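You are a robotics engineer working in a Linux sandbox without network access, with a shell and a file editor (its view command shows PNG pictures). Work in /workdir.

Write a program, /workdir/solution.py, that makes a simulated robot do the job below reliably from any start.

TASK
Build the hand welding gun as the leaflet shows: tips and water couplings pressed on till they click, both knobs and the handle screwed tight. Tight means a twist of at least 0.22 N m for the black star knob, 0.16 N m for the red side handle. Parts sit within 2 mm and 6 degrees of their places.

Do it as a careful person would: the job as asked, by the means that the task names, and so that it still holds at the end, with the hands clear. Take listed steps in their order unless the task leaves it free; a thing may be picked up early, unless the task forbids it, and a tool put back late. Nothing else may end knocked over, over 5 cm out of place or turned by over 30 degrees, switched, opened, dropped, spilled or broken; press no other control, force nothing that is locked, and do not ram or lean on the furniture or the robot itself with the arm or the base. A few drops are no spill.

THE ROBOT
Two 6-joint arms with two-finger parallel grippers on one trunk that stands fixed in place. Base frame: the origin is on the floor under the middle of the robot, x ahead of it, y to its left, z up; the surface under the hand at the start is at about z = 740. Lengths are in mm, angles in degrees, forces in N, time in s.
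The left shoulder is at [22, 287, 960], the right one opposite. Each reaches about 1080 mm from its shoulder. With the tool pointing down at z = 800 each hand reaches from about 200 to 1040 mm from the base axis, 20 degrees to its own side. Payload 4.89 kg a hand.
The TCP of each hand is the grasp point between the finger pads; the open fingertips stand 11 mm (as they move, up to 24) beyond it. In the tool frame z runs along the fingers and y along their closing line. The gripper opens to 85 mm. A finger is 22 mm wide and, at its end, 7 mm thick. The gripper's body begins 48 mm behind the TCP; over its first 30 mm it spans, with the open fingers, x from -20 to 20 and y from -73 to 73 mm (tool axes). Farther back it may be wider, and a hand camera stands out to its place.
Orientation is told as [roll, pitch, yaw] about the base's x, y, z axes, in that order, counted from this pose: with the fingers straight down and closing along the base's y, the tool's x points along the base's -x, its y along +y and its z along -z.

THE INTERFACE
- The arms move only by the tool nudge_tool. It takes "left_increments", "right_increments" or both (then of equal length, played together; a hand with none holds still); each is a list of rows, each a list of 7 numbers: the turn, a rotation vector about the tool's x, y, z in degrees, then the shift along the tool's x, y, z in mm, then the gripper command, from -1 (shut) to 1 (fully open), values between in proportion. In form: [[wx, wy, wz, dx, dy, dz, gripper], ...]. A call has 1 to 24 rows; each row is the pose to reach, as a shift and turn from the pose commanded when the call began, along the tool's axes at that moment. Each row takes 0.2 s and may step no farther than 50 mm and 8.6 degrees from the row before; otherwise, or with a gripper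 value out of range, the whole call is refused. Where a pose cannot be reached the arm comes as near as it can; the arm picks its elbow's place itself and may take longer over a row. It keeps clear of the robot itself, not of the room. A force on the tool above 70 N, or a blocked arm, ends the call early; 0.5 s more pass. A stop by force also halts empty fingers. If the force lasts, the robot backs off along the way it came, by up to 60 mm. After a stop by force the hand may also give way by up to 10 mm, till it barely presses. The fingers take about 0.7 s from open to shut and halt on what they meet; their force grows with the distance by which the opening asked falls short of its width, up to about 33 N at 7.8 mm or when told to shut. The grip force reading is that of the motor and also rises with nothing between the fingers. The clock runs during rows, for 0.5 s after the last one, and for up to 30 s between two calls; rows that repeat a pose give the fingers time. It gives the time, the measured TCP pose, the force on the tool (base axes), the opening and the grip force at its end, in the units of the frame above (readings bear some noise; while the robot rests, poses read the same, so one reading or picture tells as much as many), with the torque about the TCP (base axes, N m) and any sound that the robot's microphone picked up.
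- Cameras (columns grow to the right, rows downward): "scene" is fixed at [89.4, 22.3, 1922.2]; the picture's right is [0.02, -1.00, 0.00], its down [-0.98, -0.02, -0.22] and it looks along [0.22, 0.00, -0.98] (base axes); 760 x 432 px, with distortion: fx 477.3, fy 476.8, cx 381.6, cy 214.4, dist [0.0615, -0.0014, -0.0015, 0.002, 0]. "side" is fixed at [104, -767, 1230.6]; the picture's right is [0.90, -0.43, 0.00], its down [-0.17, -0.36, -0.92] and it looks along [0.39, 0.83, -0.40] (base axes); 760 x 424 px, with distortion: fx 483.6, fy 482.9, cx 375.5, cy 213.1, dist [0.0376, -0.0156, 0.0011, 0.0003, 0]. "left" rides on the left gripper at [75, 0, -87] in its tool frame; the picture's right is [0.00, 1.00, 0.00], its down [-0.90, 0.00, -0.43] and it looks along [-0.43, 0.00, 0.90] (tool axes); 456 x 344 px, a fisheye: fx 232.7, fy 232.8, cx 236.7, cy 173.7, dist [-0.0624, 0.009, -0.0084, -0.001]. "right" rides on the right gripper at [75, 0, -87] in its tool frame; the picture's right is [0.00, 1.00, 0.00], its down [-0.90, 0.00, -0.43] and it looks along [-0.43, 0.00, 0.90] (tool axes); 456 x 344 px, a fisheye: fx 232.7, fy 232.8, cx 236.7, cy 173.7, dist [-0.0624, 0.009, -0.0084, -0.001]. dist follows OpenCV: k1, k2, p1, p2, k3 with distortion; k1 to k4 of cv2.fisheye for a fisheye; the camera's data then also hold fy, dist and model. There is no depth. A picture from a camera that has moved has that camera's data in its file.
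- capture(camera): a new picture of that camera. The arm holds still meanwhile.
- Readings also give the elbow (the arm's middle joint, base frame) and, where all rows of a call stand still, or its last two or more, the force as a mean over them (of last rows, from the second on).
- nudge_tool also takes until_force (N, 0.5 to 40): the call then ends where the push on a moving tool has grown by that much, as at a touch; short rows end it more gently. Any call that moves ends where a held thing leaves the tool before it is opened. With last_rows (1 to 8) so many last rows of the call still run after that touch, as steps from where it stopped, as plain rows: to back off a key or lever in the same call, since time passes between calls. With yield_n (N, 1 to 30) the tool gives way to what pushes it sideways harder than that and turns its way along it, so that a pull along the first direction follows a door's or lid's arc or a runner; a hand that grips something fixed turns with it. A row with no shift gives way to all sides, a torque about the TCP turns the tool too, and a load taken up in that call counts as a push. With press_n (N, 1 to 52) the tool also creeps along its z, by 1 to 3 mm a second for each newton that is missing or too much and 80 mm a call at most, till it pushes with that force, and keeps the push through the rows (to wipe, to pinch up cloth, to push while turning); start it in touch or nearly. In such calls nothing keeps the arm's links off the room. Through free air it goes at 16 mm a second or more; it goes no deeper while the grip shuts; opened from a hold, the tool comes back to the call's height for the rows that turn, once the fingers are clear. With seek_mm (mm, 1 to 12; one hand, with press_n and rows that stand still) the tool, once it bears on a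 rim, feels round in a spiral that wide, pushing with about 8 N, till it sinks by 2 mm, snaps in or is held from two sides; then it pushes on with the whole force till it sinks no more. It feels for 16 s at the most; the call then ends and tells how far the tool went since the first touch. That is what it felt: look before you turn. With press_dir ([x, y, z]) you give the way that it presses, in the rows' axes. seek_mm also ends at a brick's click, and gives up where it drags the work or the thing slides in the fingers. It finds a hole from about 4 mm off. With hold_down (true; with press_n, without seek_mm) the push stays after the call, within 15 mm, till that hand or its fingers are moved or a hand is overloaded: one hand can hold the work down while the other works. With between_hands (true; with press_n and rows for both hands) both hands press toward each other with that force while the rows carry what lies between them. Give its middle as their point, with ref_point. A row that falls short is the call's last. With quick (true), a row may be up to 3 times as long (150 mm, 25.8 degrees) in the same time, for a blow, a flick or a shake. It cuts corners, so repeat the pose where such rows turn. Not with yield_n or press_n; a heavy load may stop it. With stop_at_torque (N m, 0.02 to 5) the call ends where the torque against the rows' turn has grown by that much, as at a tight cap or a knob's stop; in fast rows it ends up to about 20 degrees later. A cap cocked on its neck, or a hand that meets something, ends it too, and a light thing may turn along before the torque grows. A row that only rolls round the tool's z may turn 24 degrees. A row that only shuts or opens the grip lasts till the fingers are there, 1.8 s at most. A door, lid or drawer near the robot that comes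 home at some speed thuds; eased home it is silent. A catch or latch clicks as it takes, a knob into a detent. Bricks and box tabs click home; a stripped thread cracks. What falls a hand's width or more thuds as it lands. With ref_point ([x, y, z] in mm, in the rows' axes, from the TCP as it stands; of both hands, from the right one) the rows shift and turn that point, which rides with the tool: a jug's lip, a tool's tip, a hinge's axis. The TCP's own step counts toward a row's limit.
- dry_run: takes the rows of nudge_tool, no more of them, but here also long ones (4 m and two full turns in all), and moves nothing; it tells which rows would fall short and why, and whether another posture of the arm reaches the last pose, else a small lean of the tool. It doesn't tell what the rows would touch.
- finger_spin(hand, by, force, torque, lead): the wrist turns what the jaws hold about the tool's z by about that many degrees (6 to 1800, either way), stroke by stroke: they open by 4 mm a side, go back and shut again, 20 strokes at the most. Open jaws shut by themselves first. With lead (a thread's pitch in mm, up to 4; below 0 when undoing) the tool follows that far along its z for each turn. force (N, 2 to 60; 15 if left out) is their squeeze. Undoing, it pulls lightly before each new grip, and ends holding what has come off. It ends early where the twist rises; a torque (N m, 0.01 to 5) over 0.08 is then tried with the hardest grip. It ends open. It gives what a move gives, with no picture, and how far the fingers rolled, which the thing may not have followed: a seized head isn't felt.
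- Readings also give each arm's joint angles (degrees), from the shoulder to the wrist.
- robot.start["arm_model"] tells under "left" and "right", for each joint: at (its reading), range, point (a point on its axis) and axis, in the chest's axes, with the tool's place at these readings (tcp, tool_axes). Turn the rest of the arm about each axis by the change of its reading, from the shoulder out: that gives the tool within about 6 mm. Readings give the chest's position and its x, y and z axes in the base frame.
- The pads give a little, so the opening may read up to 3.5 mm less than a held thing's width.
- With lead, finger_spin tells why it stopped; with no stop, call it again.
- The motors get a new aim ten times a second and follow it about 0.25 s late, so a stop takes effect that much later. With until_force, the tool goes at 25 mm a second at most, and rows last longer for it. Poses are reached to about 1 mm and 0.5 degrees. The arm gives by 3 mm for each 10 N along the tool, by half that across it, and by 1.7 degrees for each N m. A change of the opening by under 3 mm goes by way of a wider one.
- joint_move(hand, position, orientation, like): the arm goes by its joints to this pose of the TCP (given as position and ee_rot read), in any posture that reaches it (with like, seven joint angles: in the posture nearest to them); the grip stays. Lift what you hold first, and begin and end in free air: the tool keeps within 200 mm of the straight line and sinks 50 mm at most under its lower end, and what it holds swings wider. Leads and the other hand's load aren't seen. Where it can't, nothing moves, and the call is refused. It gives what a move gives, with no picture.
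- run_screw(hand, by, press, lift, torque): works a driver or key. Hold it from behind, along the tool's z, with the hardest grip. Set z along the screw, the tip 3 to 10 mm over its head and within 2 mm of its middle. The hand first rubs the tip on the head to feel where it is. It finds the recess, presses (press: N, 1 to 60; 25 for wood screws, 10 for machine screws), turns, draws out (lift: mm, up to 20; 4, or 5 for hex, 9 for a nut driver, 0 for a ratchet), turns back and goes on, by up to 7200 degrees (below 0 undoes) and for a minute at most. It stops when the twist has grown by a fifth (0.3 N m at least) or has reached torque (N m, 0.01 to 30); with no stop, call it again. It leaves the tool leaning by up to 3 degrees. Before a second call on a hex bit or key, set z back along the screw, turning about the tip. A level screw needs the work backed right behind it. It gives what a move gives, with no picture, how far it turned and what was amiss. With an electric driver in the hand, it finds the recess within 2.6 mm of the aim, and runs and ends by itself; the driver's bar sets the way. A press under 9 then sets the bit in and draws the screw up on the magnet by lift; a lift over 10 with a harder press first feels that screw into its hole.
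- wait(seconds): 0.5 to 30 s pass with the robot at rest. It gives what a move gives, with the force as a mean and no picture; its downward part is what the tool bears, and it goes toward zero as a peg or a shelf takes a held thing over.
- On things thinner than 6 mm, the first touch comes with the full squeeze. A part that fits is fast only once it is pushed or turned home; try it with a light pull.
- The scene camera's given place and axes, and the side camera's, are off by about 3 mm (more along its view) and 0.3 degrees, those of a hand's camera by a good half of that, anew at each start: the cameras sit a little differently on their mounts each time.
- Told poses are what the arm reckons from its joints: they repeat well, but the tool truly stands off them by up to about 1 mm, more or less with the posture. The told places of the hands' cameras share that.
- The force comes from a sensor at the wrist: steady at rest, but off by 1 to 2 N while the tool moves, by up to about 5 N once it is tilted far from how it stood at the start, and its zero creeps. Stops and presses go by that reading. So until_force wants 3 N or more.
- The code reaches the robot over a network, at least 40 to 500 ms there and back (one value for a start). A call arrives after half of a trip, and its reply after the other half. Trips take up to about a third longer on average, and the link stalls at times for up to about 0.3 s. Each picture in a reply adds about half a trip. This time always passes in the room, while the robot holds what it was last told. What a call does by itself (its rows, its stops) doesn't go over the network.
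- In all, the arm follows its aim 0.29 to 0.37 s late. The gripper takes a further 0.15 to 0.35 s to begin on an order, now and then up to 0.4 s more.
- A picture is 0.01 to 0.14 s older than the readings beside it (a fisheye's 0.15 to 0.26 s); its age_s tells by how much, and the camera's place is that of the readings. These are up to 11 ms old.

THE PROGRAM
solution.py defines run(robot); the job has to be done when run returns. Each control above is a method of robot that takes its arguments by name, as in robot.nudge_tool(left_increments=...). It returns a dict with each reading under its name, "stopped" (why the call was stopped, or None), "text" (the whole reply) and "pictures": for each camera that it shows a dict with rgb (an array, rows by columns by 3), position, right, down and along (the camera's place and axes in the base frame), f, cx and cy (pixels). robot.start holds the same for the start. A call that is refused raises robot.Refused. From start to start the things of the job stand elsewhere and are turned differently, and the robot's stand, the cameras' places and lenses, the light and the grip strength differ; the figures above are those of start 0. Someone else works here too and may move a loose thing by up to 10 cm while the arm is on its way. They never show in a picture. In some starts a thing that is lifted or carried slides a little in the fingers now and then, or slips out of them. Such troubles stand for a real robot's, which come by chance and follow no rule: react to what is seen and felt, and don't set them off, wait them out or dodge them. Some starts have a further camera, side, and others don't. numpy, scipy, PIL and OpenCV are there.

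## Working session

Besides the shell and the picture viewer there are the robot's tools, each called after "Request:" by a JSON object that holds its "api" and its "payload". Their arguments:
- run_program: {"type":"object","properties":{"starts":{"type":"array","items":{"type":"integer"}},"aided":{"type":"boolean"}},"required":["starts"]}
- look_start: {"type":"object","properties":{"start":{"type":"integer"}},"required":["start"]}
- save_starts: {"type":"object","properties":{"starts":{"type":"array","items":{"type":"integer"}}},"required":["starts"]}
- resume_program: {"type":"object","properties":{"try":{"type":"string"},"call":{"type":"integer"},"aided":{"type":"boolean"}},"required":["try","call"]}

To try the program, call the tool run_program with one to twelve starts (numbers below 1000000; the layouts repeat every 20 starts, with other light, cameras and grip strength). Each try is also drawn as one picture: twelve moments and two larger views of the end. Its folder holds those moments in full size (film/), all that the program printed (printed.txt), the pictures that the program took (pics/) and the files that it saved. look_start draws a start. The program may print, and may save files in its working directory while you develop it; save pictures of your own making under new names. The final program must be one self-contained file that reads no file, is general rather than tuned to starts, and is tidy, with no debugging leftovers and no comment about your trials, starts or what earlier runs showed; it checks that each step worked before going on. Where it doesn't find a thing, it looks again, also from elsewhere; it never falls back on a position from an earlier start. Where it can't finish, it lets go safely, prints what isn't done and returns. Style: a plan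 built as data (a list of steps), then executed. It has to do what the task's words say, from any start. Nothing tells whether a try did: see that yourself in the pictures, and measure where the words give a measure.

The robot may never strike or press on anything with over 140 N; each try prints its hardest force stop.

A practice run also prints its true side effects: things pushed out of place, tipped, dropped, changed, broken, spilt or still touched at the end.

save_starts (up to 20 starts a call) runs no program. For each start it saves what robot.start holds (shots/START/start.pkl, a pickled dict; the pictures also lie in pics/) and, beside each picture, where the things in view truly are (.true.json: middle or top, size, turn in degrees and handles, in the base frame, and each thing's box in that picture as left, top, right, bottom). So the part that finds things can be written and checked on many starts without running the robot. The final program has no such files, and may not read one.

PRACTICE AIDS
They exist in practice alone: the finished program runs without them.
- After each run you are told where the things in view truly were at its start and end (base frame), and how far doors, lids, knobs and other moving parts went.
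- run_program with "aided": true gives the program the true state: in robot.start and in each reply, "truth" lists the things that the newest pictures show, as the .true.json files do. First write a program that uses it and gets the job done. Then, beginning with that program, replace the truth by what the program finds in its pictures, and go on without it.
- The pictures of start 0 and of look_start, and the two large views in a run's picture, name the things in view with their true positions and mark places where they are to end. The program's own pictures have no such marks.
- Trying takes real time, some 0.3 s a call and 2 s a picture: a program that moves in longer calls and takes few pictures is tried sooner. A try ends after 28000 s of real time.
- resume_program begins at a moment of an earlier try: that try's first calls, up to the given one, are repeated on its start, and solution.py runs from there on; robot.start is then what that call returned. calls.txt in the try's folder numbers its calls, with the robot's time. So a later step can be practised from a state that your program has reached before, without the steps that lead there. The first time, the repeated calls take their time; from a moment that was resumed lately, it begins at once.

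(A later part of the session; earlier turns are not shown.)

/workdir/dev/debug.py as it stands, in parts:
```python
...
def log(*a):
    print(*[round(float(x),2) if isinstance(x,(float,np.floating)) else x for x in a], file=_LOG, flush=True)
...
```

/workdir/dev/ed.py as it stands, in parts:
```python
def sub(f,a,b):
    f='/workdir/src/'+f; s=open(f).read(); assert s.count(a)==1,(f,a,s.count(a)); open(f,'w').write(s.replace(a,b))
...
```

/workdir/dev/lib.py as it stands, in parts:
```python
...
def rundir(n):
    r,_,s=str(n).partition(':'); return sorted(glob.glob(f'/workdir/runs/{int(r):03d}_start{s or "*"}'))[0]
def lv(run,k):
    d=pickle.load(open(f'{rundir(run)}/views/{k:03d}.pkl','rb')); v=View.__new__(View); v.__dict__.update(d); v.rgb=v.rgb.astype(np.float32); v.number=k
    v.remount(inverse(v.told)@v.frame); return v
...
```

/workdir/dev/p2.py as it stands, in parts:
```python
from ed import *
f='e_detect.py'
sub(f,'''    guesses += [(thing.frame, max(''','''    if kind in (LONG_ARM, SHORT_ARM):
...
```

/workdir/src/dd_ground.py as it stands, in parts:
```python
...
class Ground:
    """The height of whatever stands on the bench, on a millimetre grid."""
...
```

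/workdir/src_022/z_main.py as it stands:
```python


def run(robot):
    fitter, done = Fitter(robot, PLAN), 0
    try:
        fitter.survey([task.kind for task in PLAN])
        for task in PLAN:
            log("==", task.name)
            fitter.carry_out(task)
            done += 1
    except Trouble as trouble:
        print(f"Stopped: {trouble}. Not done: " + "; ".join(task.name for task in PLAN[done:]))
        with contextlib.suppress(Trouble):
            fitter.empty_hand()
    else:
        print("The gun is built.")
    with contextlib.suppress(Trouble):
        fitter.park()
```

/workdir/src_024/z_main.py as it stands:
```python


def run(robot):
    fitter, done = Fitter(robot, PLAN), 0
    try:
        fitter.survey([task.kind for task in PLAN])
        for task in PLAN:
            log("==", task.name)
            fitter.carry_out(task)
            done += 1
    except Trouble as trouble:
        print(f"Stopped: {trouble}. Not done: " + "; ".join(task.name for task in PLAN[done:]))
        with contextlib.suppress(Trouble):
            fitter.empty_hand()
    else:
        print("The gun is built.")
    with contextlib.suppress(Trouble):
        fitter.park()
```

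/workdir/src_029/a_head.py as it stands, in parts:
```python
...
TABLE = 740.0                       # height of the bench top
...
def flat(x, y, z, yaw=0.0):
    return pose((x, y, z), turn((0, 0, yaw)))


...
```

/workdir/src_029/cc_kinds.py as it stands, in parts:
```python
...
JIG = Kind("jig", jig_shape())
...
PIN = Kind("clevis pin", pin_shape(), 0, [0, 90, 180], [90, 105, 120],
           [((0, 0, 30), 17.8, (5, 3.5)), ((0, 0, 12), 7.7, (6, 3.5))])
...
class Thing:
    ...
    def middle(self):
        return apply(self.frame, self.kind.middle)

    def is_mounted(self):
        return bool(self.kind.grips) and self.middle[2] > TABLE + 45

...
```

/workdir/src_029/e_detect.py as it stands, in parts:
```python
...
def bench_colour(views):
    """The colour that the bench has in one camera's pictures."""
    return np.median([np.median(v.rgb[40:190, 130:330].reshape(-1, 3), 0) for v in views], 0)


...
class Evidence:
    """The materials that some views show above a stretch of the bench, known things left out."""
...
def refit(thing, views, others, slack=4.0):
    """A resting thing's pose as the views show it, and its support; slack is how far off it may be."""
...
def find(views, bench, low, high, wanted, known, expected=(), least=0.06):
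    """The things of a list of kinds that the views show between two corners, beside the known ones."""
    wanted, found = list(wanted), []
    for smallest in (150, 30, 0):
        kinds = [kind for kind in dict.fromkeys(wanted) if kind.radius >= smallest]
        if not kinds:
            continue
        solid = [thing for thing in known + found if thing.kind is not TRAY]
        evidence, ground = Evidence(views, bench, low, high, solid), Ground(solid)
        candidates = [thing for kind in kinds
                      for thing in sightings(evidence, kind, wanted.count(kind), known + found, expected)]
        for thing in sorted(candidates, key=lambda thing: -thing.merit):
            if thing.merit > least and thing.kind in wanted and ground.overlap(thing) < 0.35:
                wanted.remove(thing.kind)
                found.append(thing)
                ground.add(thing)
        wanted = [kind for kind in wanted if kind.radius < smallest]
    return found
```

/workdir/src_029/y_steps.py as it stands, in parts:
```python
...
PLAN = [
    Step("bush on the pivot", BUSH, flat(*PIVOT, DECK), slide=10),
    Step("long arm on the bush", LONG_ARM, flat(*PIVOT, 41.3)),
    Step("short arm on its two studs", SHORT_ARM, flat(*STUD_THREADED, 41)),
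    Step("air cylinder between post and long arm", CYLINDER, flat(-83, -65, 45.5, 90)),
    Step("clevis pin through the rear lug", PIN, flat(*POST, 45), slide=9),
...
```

View /workdir/t.png

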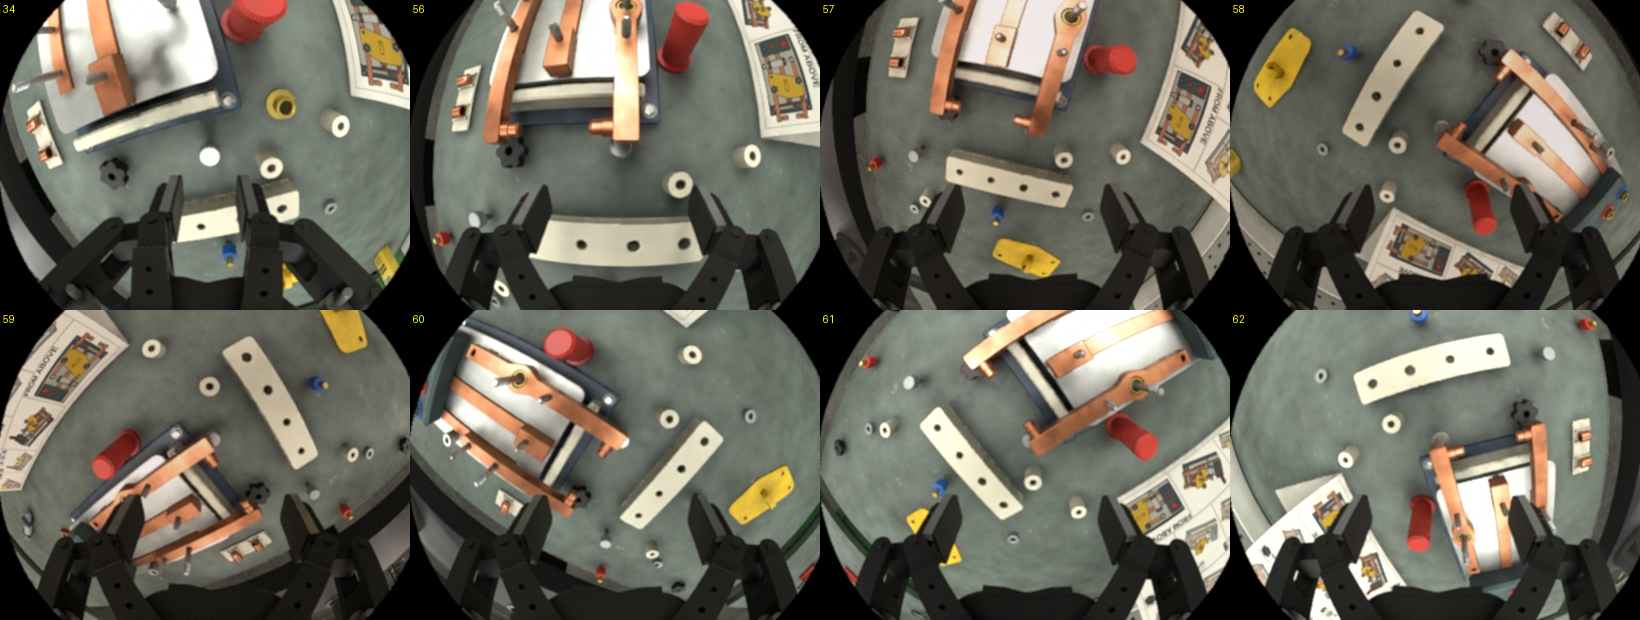

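```bash
cd /workdir/dev; cat ../src/y_steps.py; grep -n -E "view|==|TROUBLE" ../runs/030_start126/log.txt | sed -n '/freeing clevis/,$p' | head -12 | tr '\n' ' '
cat > t70.py <<'EOF'
from lib import *
for run,k0,ks,G,spot in (('030:124',56,(57,58,59),None,(491,39)),('030:126',None,None,None,(383,-61))):
    log_=open(rundir(run)+'/log.txt').read().splitlines()
    i=next(n for n,l in enumerate(log_) if 'freeing clevis' in l)
    vs=[int(l.split()[1]) for l in log_[i:] if l.strip().startswith('view')][:4]
    views=[lv(run,k) for k in vs]
    allv=[lv(run,k) for k in range(18)]
    bench={s:bench_colour([v for v in allv if v.side==s]) for s in ('left','right')}
    jig=find(allv,bench,(200,-600),(1000,800),[JIG],[])[0]
    jig.frame=refit(jig,views,[],3)[0]
    known=[jig]+[Thing(t.kind,jig.frame@t.seat) for t in PLAN[:3]]
    exp=Thing(PIN,flat(*spot,TABLE)@PIN.rests[0]); m=np.array(spot,float)
    for name,vv in (('close',views[:1]),('around',views)):
        for e in ([exp],[]):
            f=find(vv,bench,m-95,m+95,[PIN],known,e)
            print(run,name,len(e),[(t.middle.round(1),t.frame[2,2].round(1),round(float(t.merit),3)) for t in f])
EOF
python3 t70.py
python3 - <<'EOF'
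from ed import *
sub('e_detect.py',"""        evidence, ground = Evidence(views, bench, low, high, solid), Ground(solid)
""","""        evidence = Evidence(views, bench, low, high, solid)
        ground = Ground([thing for thing in solid if not thing.is_mounted()])
""")
EOF
python3 t70.py
```

```text
# ------------------------------------------------------------------ the plan

# seat: the part's pose in the gun's frame; means: how it is made fast; twist: for screws, in N m;
# slide: how far it may be left to slide home by itself when the fingers cannot follow it.
Step = namedtuple("Step", "name kind seat means twist slide", defaults=("lay", 0.0, 0.0))
SIDEWAYS = step((0, 0, 0, 0, 90, 0))

PLAN = [
    Step("bush on the pivot", BUSH, flat(*PIVOT, DECK), slide=10),
    Step("long arm on the bush", LONG_ARM, flat(*PIVOT, 41.3)),
    Step("short arm on its two studs", SHORT_ARM, flat(*STUD_THREADED, 41)),
    Step("air cylinder between post and long arm", CYLINDER, flat(-83, -65, 45.5, 90)),
    Step("clevis pin through the rear lug", PIN, flat(*POST, 45), slide=9),
    Step("clevis pin through the rod's eye", PIN, flat(*ARM_EYE, 45), slide=9),
    Step("shunt on its two studs", SHUNT, flat(41, -28.5, 57.3)),
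    Step("collar on the long arm's stud", COLLAR, flat(*STUD_ARM, 71.5), slide=3),
    Step("collar on the bus bar's stud", COLLAR, flat(*STUD_BUS, 71.5), slide=3),
    Step("spacer on the pivot", SPACER, flat(*PIVOT, 57.3), slide=10),
    Step("spacer on the plain stud", SPACER, flat(*STUD_PLAIN, 57.3), slide=10),
    Step("spacer on the threaded stud", SPACER, flat(*STUD_THREADED, 57.3), slide=10),
    Step("side plate on the spacers", PLATE, flat(0, -55, 83.5)),
    Step("knob on the pivot", KNOB, flat(*PIVOT, 88), "screw", 0.22),
    Step("knob on the threaded stud", KNOB, flat(*STUD_THREADED, 88), "screw", 0.22),
    Step("tip on the long arm", TIP, flat(STUB_X, -SHOULDER, 49.4, -90) @ SIDEWAYS, "click"),
    Step("tip on the short arm", TIP, flat(STUB_X, STUD_THREADED[1] + SHOULDER, 49.4, 90) @ SIDEWAYS, "click"),
    Step("side handle", HANDLE, flat(*STUD_HANDLE, 82), "screw", 0.16),
    Step("red coupling", RED_COUPLING, flat(*SOCKET_RED, 81.5), "click"),
    Step("blue coupling", BLUE_COUPLING, flat(*SOCKET_BLUE, 81.5), "click"),
]
370:== freeing clevis pin 374:  view 94 378:  view 95 380:  view 96 382:  view 97 384:TROUBLE the clevis pin is not where it was 388:  view 98 390:  view 99 392:  view 100 396:  view 101 398:  view 102 400:  view 103 030:124 close 1 []
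030:124 close 0 []
030:124 around 1 []
030:124 around 0 []
030:126 close 1 [(array([425.6, -86.9, 758. ]), np.float64(1.0), 0.188)]
030:126 close 0 [(array([425.6, -86.9, 758. ]), np.float64(1.0), 0.188)]
030:126 around 1 [(array([442.1, -73.6, 758. ]), np.float64(-1.0), 0.121)]
030:126 around 0 [(array([442.1, -73.6, 758. ]), np.float64(-1.0), 0.121)]
030:124 close 1 [(array([491.9,  39.6, 758. ]), np.float64(1.0), 0.187)]
030:124 close 0 [(array([491.9,  39.6, 758. ]), np.float64(1.0), 0.111)]
030:124 around 1 [(array([491.9,  39.8, 758. ]), np.float64(1.0), 0.123)]
030:124 around 0 [(array([491.9,  39.8, 758. ]), np.float64(1.0), 0.086)]
030:126 close 1 [(array([425.6, -86.9, 758. ]), np.float64(1.0), 0.188)]
030:126 close 0 [(array([425.6, -86.9, 758. ]), np.float64(1.0), 0.188)]
030:126 around 1 [(array([383.3, -61.6, 758. ]), np.float64(1.0), 0.126)]
030:126 around 0 [(array([442.1, -73.6, 758. ]), np.float64(-1.0), 0.121)]
```

```bash
cd /workdir; rm -rf src_030; cp -r src src_030; cd dev; head -30 mock.py; python3 final.py; wc -l ../solution.py; cat docstring.txt; cat ../src/z_main.py; grep -n -i -E "log\(|start [0-9]|trial|TODO|debug|open\(|pickle" ../solution.py
```

```text
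"""kinematic mock: checks the program's logic and planning, no vision"""
import lib,os
from lib import *
G=vars(lib)
KINDS={k.name:k for k in G.values() if isinstance(k,Kind)}
W=pickle.load(open('/workdir/dev/worlds.pkl','rb'))
LOG=[]
def log(*a): LOG.append(' '.join(str(np.round(x,1)) if isinstance(x,(float,np.ndarray)) else str(x) for x in a))
G['log']=log; G['six']=lambda *a:0
class Mock:
    class Refused(Exception): pass
    def __init__(s,k):
        s.start=pickle.load(open(f'/workdir/shots/{k%20}/start.pkl','rb')); s.state=dict(s.start); s.tool={}; s.rows=0; s.calls=0; s.hits=[]
        for side in ('left','right'):
            s.tool[side]=pose(s.start[side+'_position'],Rotation.from_euler('xyz',s.start[side+'_ee_rot'],degrees=True).as_matrix()@POINTING_DOWN)
    def reply(s,side,text='',stopped=None):
        s.calls+=1
        s.state[side+'_position']=s.tool[side][:3,3].copy(); s.state[side+'_ee_rot']=Rotation.from_matrix(s.tool[side][:3,:3]@POINTING_DOWN).as_euler('xyz',degrees=True)
        return dict(s.state,text=text,stopped=stopped)
    def nudge_tool(s,**k):
        side='left' if 'left_increments' in k else 'right'; rows=np.array(k[side+'_increments']); assert 1<=len(rows)<=24
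        arm=s.f.arms[side=='right']; last=np.eye(4); s.rows+=len(rows); t0=s.tool[side]
        for r in rows:
            p=pose(r[3:6],turn(r[:3])); d=inverse(last)@p; last=p
            assert np.linalg.norm(d[:3,3])<=50 and np.linalg.norm(turn_of(d))<=8.6,(d,)
            if not arm.solve(t0@p): s.hits.append(('unsolved',side,(t0@p)[:3,3].round(),round(lean_of(t0@p))))
        s.tool[side]=t0@last
        want=(rows[-1,6]+1)/2*85
        s.state[side+'_gripper_width']=max(want,s.width) if want<1 else want
        return s.reply(side,'heard: snap' if k.get('press_n',0)>=12 else '')
unused def lay
unused def screw
unused def click
undefined set()
2062 lines
2061 ../solution.py
"""Builds the hand welding gun on its jig, step by step as the leaflet shows.

The hands' cameras survey the bench, are calibrated on the jig, and find every part by its colours and outline.
Each step of PLAN then takes one part, measures how it sits in the fingers, and lays, screws or clicks it on.
A step is checked by feel, sound and sight; after a mishap the part is looked for and the step is done again.

Lengths are in mm, angles in degrees, forces in N. A pose is a 4 x 4 matrix in the base frame unless said otherwise.
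"""



def run(robot):
    fitter, undone = Fitter(robot, PLAN), list(PLAN)
    try:
        fitter.survey([task.kind for task in PLAN])
        while undone:
            log("==", undone[0].name)
            fitter.carry_out(undone[0])
            undone.pop(0)
        print("The gun is built.")
    except Trouble as trouble:
        print(f"Stopped: {trouble}. Not done: " + "; ".join(task.name for task in undone))
    finally:
        fitter.wind_up()
664:    for reach in np.geomspace(widest, 1.5, int(2.6 * np.log(widest)) + 1):
775:        logs = np.log(colours + 0.08 * bench) - np.log(bench)
780:        shades = np.exp(ndimage.zoom(np.log(shades), (12 / len(shades), 1), order=1))
```

```bash
cd /workdir; cat src/f_arm.py src/g_plan.py
```

```text
# ------------------------------------------------------------------ one arm

POINTING_DOWN = np.diag([-1.0, 1.0, -1.0])
FULLY_OPEN = 85.0
CAMERA = (75, 0, -87)               # in the tool's frame

# swing and twist are the turns of the first and the last joint; wrist holds the middles of the wrist's
# three joints; strain tells how near the arm is to its limits.
Posture = namedtuple("Posture", "swing twist wrist strain")


class Trouble(Exception):
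    """A step did not go as it should."""

    weight = 1          # how many of a step's tries it uses up


class Missing(Trouble):
    """A search of the whole bench has not turned a part up."""

    weight = 5


def hand_at(position, yaw=0.0, pitch=0.0):
    """A tool pose; with a positive pitch the camera swings down toward the bench."""
    return pose(position, turn((0, 0, yaw)) @ turn((0, pitch, 0)) @ POINTING_DOWN)


def lean_of(tool):
    """How far the fingers are from pointing straight down."""
    return np.degrees(np.arccos(np.clip(-tool[..., 2, 2], -1, 1)))


class Arm:
    def __init__(self, robot, side):
        self.robot, self.side = robot, side
        self.mount = np.eye(4)          # correction of the camera's told place
        self.jig = None                 # the jig's pose as this arm reckons it
        self.asked = FULLY_OPEN         # opening last asked for
        self._take(robot.start)
        self.aim, self.arrivals = self.tool, 6      # the commanded pose; readings it rests on
        self._measure(robot.start)

    def _measure(self, start):
        """Takes the lengths of the links from the robot's model of itself."""
        model = start["arm_model"][self.side]
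        chest = pose(start["chest position"], np.array(start["chest axes"], float).T)
        used = [k for k, axis in enumerate(model["axis"]) if np.any(axis)]
        axes = unit(np.array(model["axis"], float)[used] @ chest[:3, :3].T)
        self.base, shoulder, elbow, wrist, knuckle, flange = apply(chest, np.array(model["point"], float)[used])
        hinge, down = axes[1], self.tool[:3, 2]
        link = unit(np.cross(hinge, down))
        self.offset = (knuckle - self.base) @ hinge
        self.handedness = np.sign(np.cross(flange - self.base, hinge)[2])
        self.link, self.hand = (flange - knuckle) @ link, (self.position - knuckle) @ down
        self.stretch = sum(np.linalg.norm(np.cross(b - a, hinge)) for a, b in ((shoulder, elbow), (elbow, wrist)))
        self.roll = bearing(link @ self.tool[:3, :3]) - model["at"][-1] * axes[-1, 2]

    def _take(self, reply):
        side = self.side
        rotation = Rotation.from_euler("xyz", reply[side + "_ee_rot"], degrees=True).as_matrix()
        self.tool = pose(reply[side + "_position"], rotation @ POINTING_DOWN)
        self.opening = float(reply[side + "_gripper_width"])
        self.stopped, self.text = reply.get("stopped"), reply.get("text", "")

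    def _order(self, control, **arguments):
        try:
            self._take(control(**arguments))
        except self.robot.Refused as refusal:
            raise Trouble(f"the robot refused: {refusal}") from refusal

    @property
    def position(self):
        return self.tool[:3, 3].copy()

    def solve(self, target):
        """The posture that reaches a tool pose; None if the pose is too far, too near or twisted too much."""
        down = target[:3, 2]
        heel = target[:3, 3] - self.hand * down
        out = heel - self.base
        radius = np.hypot(out[0], out[1])
        room = max(radius - 274, min(radius - 241, out[0] + 0.7 * abs(out[1]) - 297))      # from the arm's pedestal
        if room < 0:
            return None
        swing = np.radians(bearing(out)) + self.handedness * np.arccos(self.offset / radius)
        hinge = np.array([np.cos(swing), np.sin(swing), 0])
        link = unit(np.array([hinge[1] * down[2], -hinge[0] * down[2], hinge[0] * down[1] - hinge[1] * down[0]]))
        knuckle = heel - self.link * link
        wrist = knuckle - self.offset * hinge
        twist = wrap(bearing(link @ target[:3, :3]) - self.roll)
        extent = np.linalg.norm(wrist - self.base) / self.stretch
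        if extent > 0.985 or abs(twist) > 166:
            return None
        to_other = np.linalg.norm(heel[:2] - self.base[:2] * (1, -1))
        folded = -np.sign(self.offset) * down @ hinge
        excesses = ((10 - room) / 3, (300 - to_other) / 10, 80 * (extent - 0.94), 30 * (folded - 0.77),
                    (150 - knuckle[0]) / 40)
        strain = (twist / 170) ** 4 + sum(max(excess, 0) for excess in excesses)
        return Posture(np.degrees(swing), twist, np.array([wrist, knuckle, heel]), strain)

    def nearest(self, target):
        """A tool pose within reach, moved toward the arm's base or away from it if need be; or None."""
        outward = unit((target[:3, 3] - self.base) * (1, 1, 0))
        return next(filter(self.solve, (shifted(target, by * outward) for by in (0, -30, 30, -60, 60, -90, 90))), None)

    def way_to(self, target, start=None, stride=35.0, twist=7.5):
        """Poses that lead to target: straight, but round the arm's own base and within the wrist's range."""
        start = self.aim if start is None else start
        spin = yaw_of(target @ inverse(start))
        first, last = self.solve(start), self.solve(target)
        if first and last:
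            spin += 360 * round((wrap(last.swing - first.swing) + last.twist - first.twist - spin) / 360)
        lean = turn_of(turn((0, 0, -spin)) @ target[:3, :3] @ start[:3, :3].T)
        line = np.linspace(start[:3, 3], target[:3, 3], 200)
        out = (line - self.base) * (1, 1, 0)
        radii = np.linalg.norm(out, axis=1, keepdims=True)
        line += unit(out) * np.maximum(min(340, radii[0, 0], radii[-1, 0]) - radii, 0)
        lengths = np.r_[0, np.cumsum(np.linalg.norm(np.diff(line, axis=0), axis=1) + 1e-9)]
        count = int(max(lengths[-1] / stride, (abs(spin) + np.linalg.norm(lean)) / twist)) + 1
        return [pose([np.interp(t * lengths[-1], lengths, line[:, k]) for k in range(3)],
                     turn((0, 0, t * spin)) @ turn(t * lean) @ start[:3, :3]) for t in np.arange(1, count + 1) / count]

    def _rows(self, poses):
        rows, last = [], np.zeros(3)
        for relative in (inverse(self.aim) @ p for p in poses):
            short = turn_of(relative)
            last = min(short, short - 360 * unit(short), key=lambda vector: np.linalg.norm(vector - last))
            rows.append([*map(float, last), *map(float, relative[:3, 3]), 2 * self.asked / FULLY_OPEN - 1])
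        return {self.side + "_increments": rows}

    def would_reach(self, poses):
        """Asks the robot whether the arm can pass through these poses."""
        path = [self.aim]
        for target in poses:
            path += self.way_to(target, path[-1], stride=400, twist=90)
        try:
            text = self.robot.dry_run(**self._rows(path[1:]))["text"]
            if "would fall short" in text: log("dry", len(path) - 1, text[:170])
            return "would fall short" not in text
        except self.robot.Refused:
            return True

    def _arrived(self, goal):
        """Keeps track of the commanded pose, which is lost whenever a move ends somewhere else."""
        miss = None if goal is None else np.r_[self.position - goal[:3, 3], turn_of(self.tool @ inverse(goal))]
        if miss is None or np.abs(miss).max() > 1.5:
            self.aim, self.arrivals = self.tool, 0
        else:
            self.arrivals = min(self.arrivals + 1, 6)
            miss /= self.arrivals
            self.aim = pose(goal[:3, 3] + miss[:3], turn(miss[3:]) @ goal[:3, :3])

    def play(self, poses, opening=None, **options):
        """Runs through a list of tool poses; only a move that feels its way may be stopped."""
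        if opening is not None:
            self.asked = float(np.clip(opening, 0, FULLY_OPEN))
        for first in range(0, len(poses), 24):
            stretch = poses[first:first + 24]
            moves = any(not np.allclose(p, self.aim) for p in stretch)
            self._order(self.robot.nudge_tool, **self._rows(stretch), **options)
            if self.stopped or "press_n" in options:
                self._arrived(None)
            elif moves:
                self._arrived(stretch[-1])
            if self.stopped and (not options or "left the tool" in self.stopped):
                raise Trouble(self.stopped)
            if self.stopped:
                break

    def move(self, target, opening=None, stride=35.0, **options):
        self.play(self.way_to(target, stride=stride) + [target], opening, **options)

    def grip(self, opening):
        self.play([self.aim], opening)

    def feel(self, target, force=4.5, early=np.inf):
        """Moves toward target until something is touched; tells whether that was, twice, over early mm short of it."""
        direction = unit(target[:3, 3] - self.position)
        for _ in range(2):
            self.move(target, stride=4.5, until_force=force)
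            if (target[:3, 3] - self.position) @ direction <= early:
                return False
        return True

    def press(self, direction, force, rows=4, **options):
        self.play([self.aim] * rows, press_n=force, press_dir=list(map(float, direction @ self.aim[:3, :3])), **options)

    def spin(self, **options):
        """Turns what the fingers hold, stroke by stroke; tells how far they rolled."""
        self._order(self.robot.finger_spin, hand=self.side, **options)
        self._arrived(None)
        self.asked = self.opening if options["by"] > 0 else 0.0
        return sum(map(float, re.findall(r"fingers rolled: -?([\d.]+)", self.text)))

    def heard(self, *sounds):
        return any(sound in line for line in self.text.splitlines() if line.startswith("heard") for sound in sounds)

    def look(self):
        picture = self.robot.capture(camera=self.side)["pictures"][self.side]
        return View(picture, self.side, self.tool, self.opening, self.mount)


# ------------------------------------------------------------------ choosing how to hold a part

Hold = namedtuple("Hold", "cost frame width")               # frame: the tool in the part's frame
Berth = namedtuple("Berth", "cost part tool opening drop")  # a hand on a part that rests or sits somewhere
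Way = namedtuple("Way", "cost arm hold take put roofed", defaults=(False,))     # roofed: no room above the take

ROOM = ((0.0, 8, 6), (0.7, 6, 4), (2.0, 4, 2), (5.0, 3, 1))     # cost, gap of each open finger, margin round the hand
CLEARANCE = 1.4                                                 # below the hand
STRAIGHT_DOWN = np.zeros(3)                                     # a run-up of nothing
STEEPEST = 68                                                   # lean of the fingers
BALL = 75 * unit(np.array([(x, y, z) for x, y, z in itertools.product((-1, 0, 1), (-1, 0, 1), (-1, 0)) if x or y or z]))


@functools.cache
def gripper_corners(opening):
    return np.vstack([list(itertools.product(box[:2], box[2:4], box[4:])) for box in gripper_boxes(opening)])


@functools.cache
def hand_skin(opening):
    """Points on the outside of the hand, in the tool's frame."""
    points = []
    for box in gripper_boxes(opening):
        spacing = 4 if box[5] > -20 else 8
        sides = [np.linspace(low, high, int((high - low) / spacing) + 2) for low, high in zip(box[::2], box[1::2])]
        grid = np.stack(np.meshgrid(*sides, indexing="ij"), -1)
        outside = np.ones(grid.shape[:3], bool)
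        outside[1:-1, 1:-1, 1:-1] = False
        points.append(grid[outside])
    return np.vstack(points)


@functools.cache
def closing_skin(width, opening):
    """The same for all the room that the fingers sweep between two openings."""
    fingers = hand_skin(width)
    return np.vstack([hand_skin(opening), fingers[fingers[:, 2] > -15]])


@functools.cache
def holds_of(kind, with_ends=False):
    holds, attitudes = [], [like for rest in kind.rests for like in kind.alike(rest)[:6]]
    for rank, grip in enumerate(kind.grips + with_ends * kind.ends):
        for pitch, flip, offset, depth in itertools.product(
                range(-180, 180, 15), (0, 180)[:1 + (kind.period == 360)], (0, 3, -3, 6, -6, 8, -8), grip.depths):
            frame = (step((*grip.point, *grip.turned)) @ hand_at((0, 0, 0), flip, pitch)
                     @ pose((offset, 0, depth - reach_of_fingers(grip.width))))
            if any(lean_of(like @ frame) < STEEPEST for like in attitudes):
                skin = apply(frame, closing_skin(grip.width + 5, min(grip.width + 16, FULLY_OPEN)))
                if kind.shape.distance(skin[np.linalg.norm(skin - kind.middle, axis=1) < kind.radius + 45]).min() > 0.5:
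                    cost = (2.5 if grip in kind.ends else rank / 2) + (depth < grip.depths[0]) + offset ** 2 / 24
                    holds.append(Hold(cost, frame, grip.width))
    return holds


def least_costs(holds, frames, drop=0.0):
    """The least that each hold's lean costs on a part in one of some poses; endless if the bench is in the way."""
    tools = np.array(frames)[:, None] @ np.array([hold.frame for hold in holds])
    corners = np.array([gripper_corners(hold.width) for hold in holds])
    lowest = np.einsum("fhj,hcj->fhc", tools[..., 2, :3], corners).min(-1) + tools[..., 2, 3]
    return np.where(lowest + drop < TABLE + CLEARANCE, np.inf, lean_cost(tools)).min(0)


def lean_cost(tools):
    lean = lean_of(tools)
    return np.where(lean < STEEPEST, 1.5 * (lean / 15) ** 1.3, np.inf)


def cost_of(option):
    return option.cost if option else np.inf


def is_like(posture, other):
    """Whether a posture is next to another, or near it and yet more strained."""
    return np.linalg.norm(posture.wrist[-1] - other.wrist[-1]) < (60 if posture.strain > other.strain > 1 else 15)


class Planner:
    """Finds ways for the arms to take a part and put it somewhere, among some obstacles."""

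    def __init__(self, obstacles, arm_costs, barred, tried):
        self.obstacles, self.arm_costs = obstacles, arm_costs
        self.ground, self.roofs = Ground(obstacles), Ground([thing for thing in obstacles if thing.is_mounted()])
        self.barred, self.tried = barred, tried
        self.takes = {}

    def options(self, arm, hold, frames, twist):
        """The poses of a part at which an arm could hold it so, the handiest first."""
        options = []
        for part in frames:
            tool = part @ hold.frame
            posture = lean_of(tool) < STEEPEST and arm.solve(tool)
            if posture and not any(other is arm and is_like(posture, bad) for other, bad in self.barred):
                failures = sum(is_near(tool, other, 10, 25) for other in self.tried)
                cost = lean_cost(tool) + abs(posture.twist - twist) / 400 + posture.strain + 2 * failures
                options.append((cost, part, tool, posture))
        return sorted(options, key=lambda option: option[0])

    def berth(self, arm, hold, frames, twist, run_up=None, drop=0.0, ground=None):
        """The cheapest of several like poses of a part, or None; it may be let go up to drop above its pose."""
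        best, ground = None, ground or self.ground
        for cost, part, tool, posture in self.options(arm, hold, frames, twist):
            if cost >= cost_of(best):
                break
            lowest = apply(tool, gripper_corners(hold.width))[:, 2].min()
            wrist = (posture.wrist[:, None] + BALL).reshape(-1, 3)
            if lowest + drop < TABLE + CLEARANCE or self.ground.headroom(wrist, 15) < 0:
                continue
            line_of_sight = apply(tool, np.linspace(CAMERA, (0, 0, 15), 25))
            cost += 2 * (run_up is None and self.ground.headroom(line_of_sight, 1) < 0)
            for extra, gap, margin in ROOM:
                opening = min(hold.width + 2 * gap, FULLY_OPEN)
                points = apply(tool, closing_skin(hold.width, opening))
                if run_up is not None and run_up.any():
                    points = np.vstack([points, apply(tool, hand_skin(hold.width)) + run_up])
                short = max(CLEARANCE - ground.headroom(points, margin), 0)
                if short <= drop and cost + extra + 3 * short ** 0.5 < cost_of(best):
                    best = Berth(cost + extra + 3 * short ** 0.5, part, tool, opening, short)
                if short == 0:
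                    break
        return best

    def take(self, arm, hold, thing):
        """The berth from which an arm can take a thing with a hold, or None."""
        key = (arm, hold.frame.tobytes(), thing)
        if key not in self.takes:
            present = arm.solve(arm.aim)
            self.takes[key] = self.berth(arm, hold, thing.kind.alike(thing.frame), present.twist if present else 0)
        return self.takes[key]

    def way(self, thing, goals=None, run_up=STRAIGHT_DOWN, drop=0.0, holds=None, limit=np.inf):
        """The cheapest way to bring a thing to one of some poses (or just to take it), or None."""
        if self.roofs.overlap(thing):
            return None
        holds, best = holds_of(thing.kind, thing.kind.compact) if holds is None else holds, None
        bounds = least_costs(holds, thing.kind.alike(thing.frame)[:6]) + [hold.cost for hold in holds]
        if goals:
            bounds += least_costs(holds, goals[:6], drop)
        for bound, hold in sorted(zip(bounds, holds), key=lambda pair: pair[0]):
            for arm, arm_cost in self.arm_costs.items():
                take = bound + arm_cost < limit and self.take(arm, hold, thing)
                put = take and goals and self.berth(arm, hold, goals, arm.solve(take.tool).twist, run_up, drop)
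                if take and (put or not goals):
                    cost = arm_cost + hold.cost + take.cost + (put.cost if goals else 0)
                    if cost < limit:
                        best, limit = Way(cost, arm, hold, take, put), cost
        return best

    def way_to_drag(self, thing, shifts):
        """The cheapest way to slide a thing by one of some shifts, each given with its cost; or None.

        Under an overhang the open fingers first slide in by the way that the thing is to come out.
        """
        holds, frames, best = holds_of(thing.kind, True), thing.kind.alike(thing.frame), None
        undercroft = Undercroft(self.obstacles)
        bounds = 2 * least_costs(holds, frames[:6]) + [hold.cost for hold in holds] + min(cost for cost, _ in shifts)
        ranked = sorted(zip(bounds, holds), key=lambda pair: pair[0])
        for (bound, hold), (arm, arm_cost), part in itertools.product(ranked, self.arm_costs.items(), frames):
            take = bound + arm_cost < cost_of(best) and self.berth(arm, hold, [part], 0, ground=undercroft)
            if not take:
                continue
            roofed = self.ground.headroom(apply(take.tool, closing_skin(hold.width, take.opening)), 1) < CLEARANCE
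            for shift_cost, shift in shifts:
                cost = arm_cost + hold.cost + take.cost + shift_cost
                handy = cost < cost_of(best) and not (roofed and abs(unit(shift) @ take.tool[:3, 1]) > 0.14)
                put = handy and self.berth(arm, hold, [shifted(part, shift)], 0, STRAIGHT_DOWN)
                if put and cost + put.cost < cost_of(best):
                    opening = min(take.opening, put.opening)
                    swept = sweep_of(apply(take.tool, closing_skin(hold.width, opening)), shift)
                    if undercroft.headroom(swept, 1) >= CLEARANCE:
                        best = Way(cost + put.cost, arm, hold, take._replace(opening=opening), put, roofed)
        return best


def sweep_of(points, shift):
    """The places that some points pass on a straight way."""
    return (points + np.linspace(0.15, 1, 8)[:, None, None] * shift).reshape(-1, 3)


def is_near(first, second, distance, angle):
    return (np.linalg.norm(first[:3, 3] - second[:3, 3]) < distance
            and np.linalg.norm(turn_of(inverse(first) @ second)) < angle)
```

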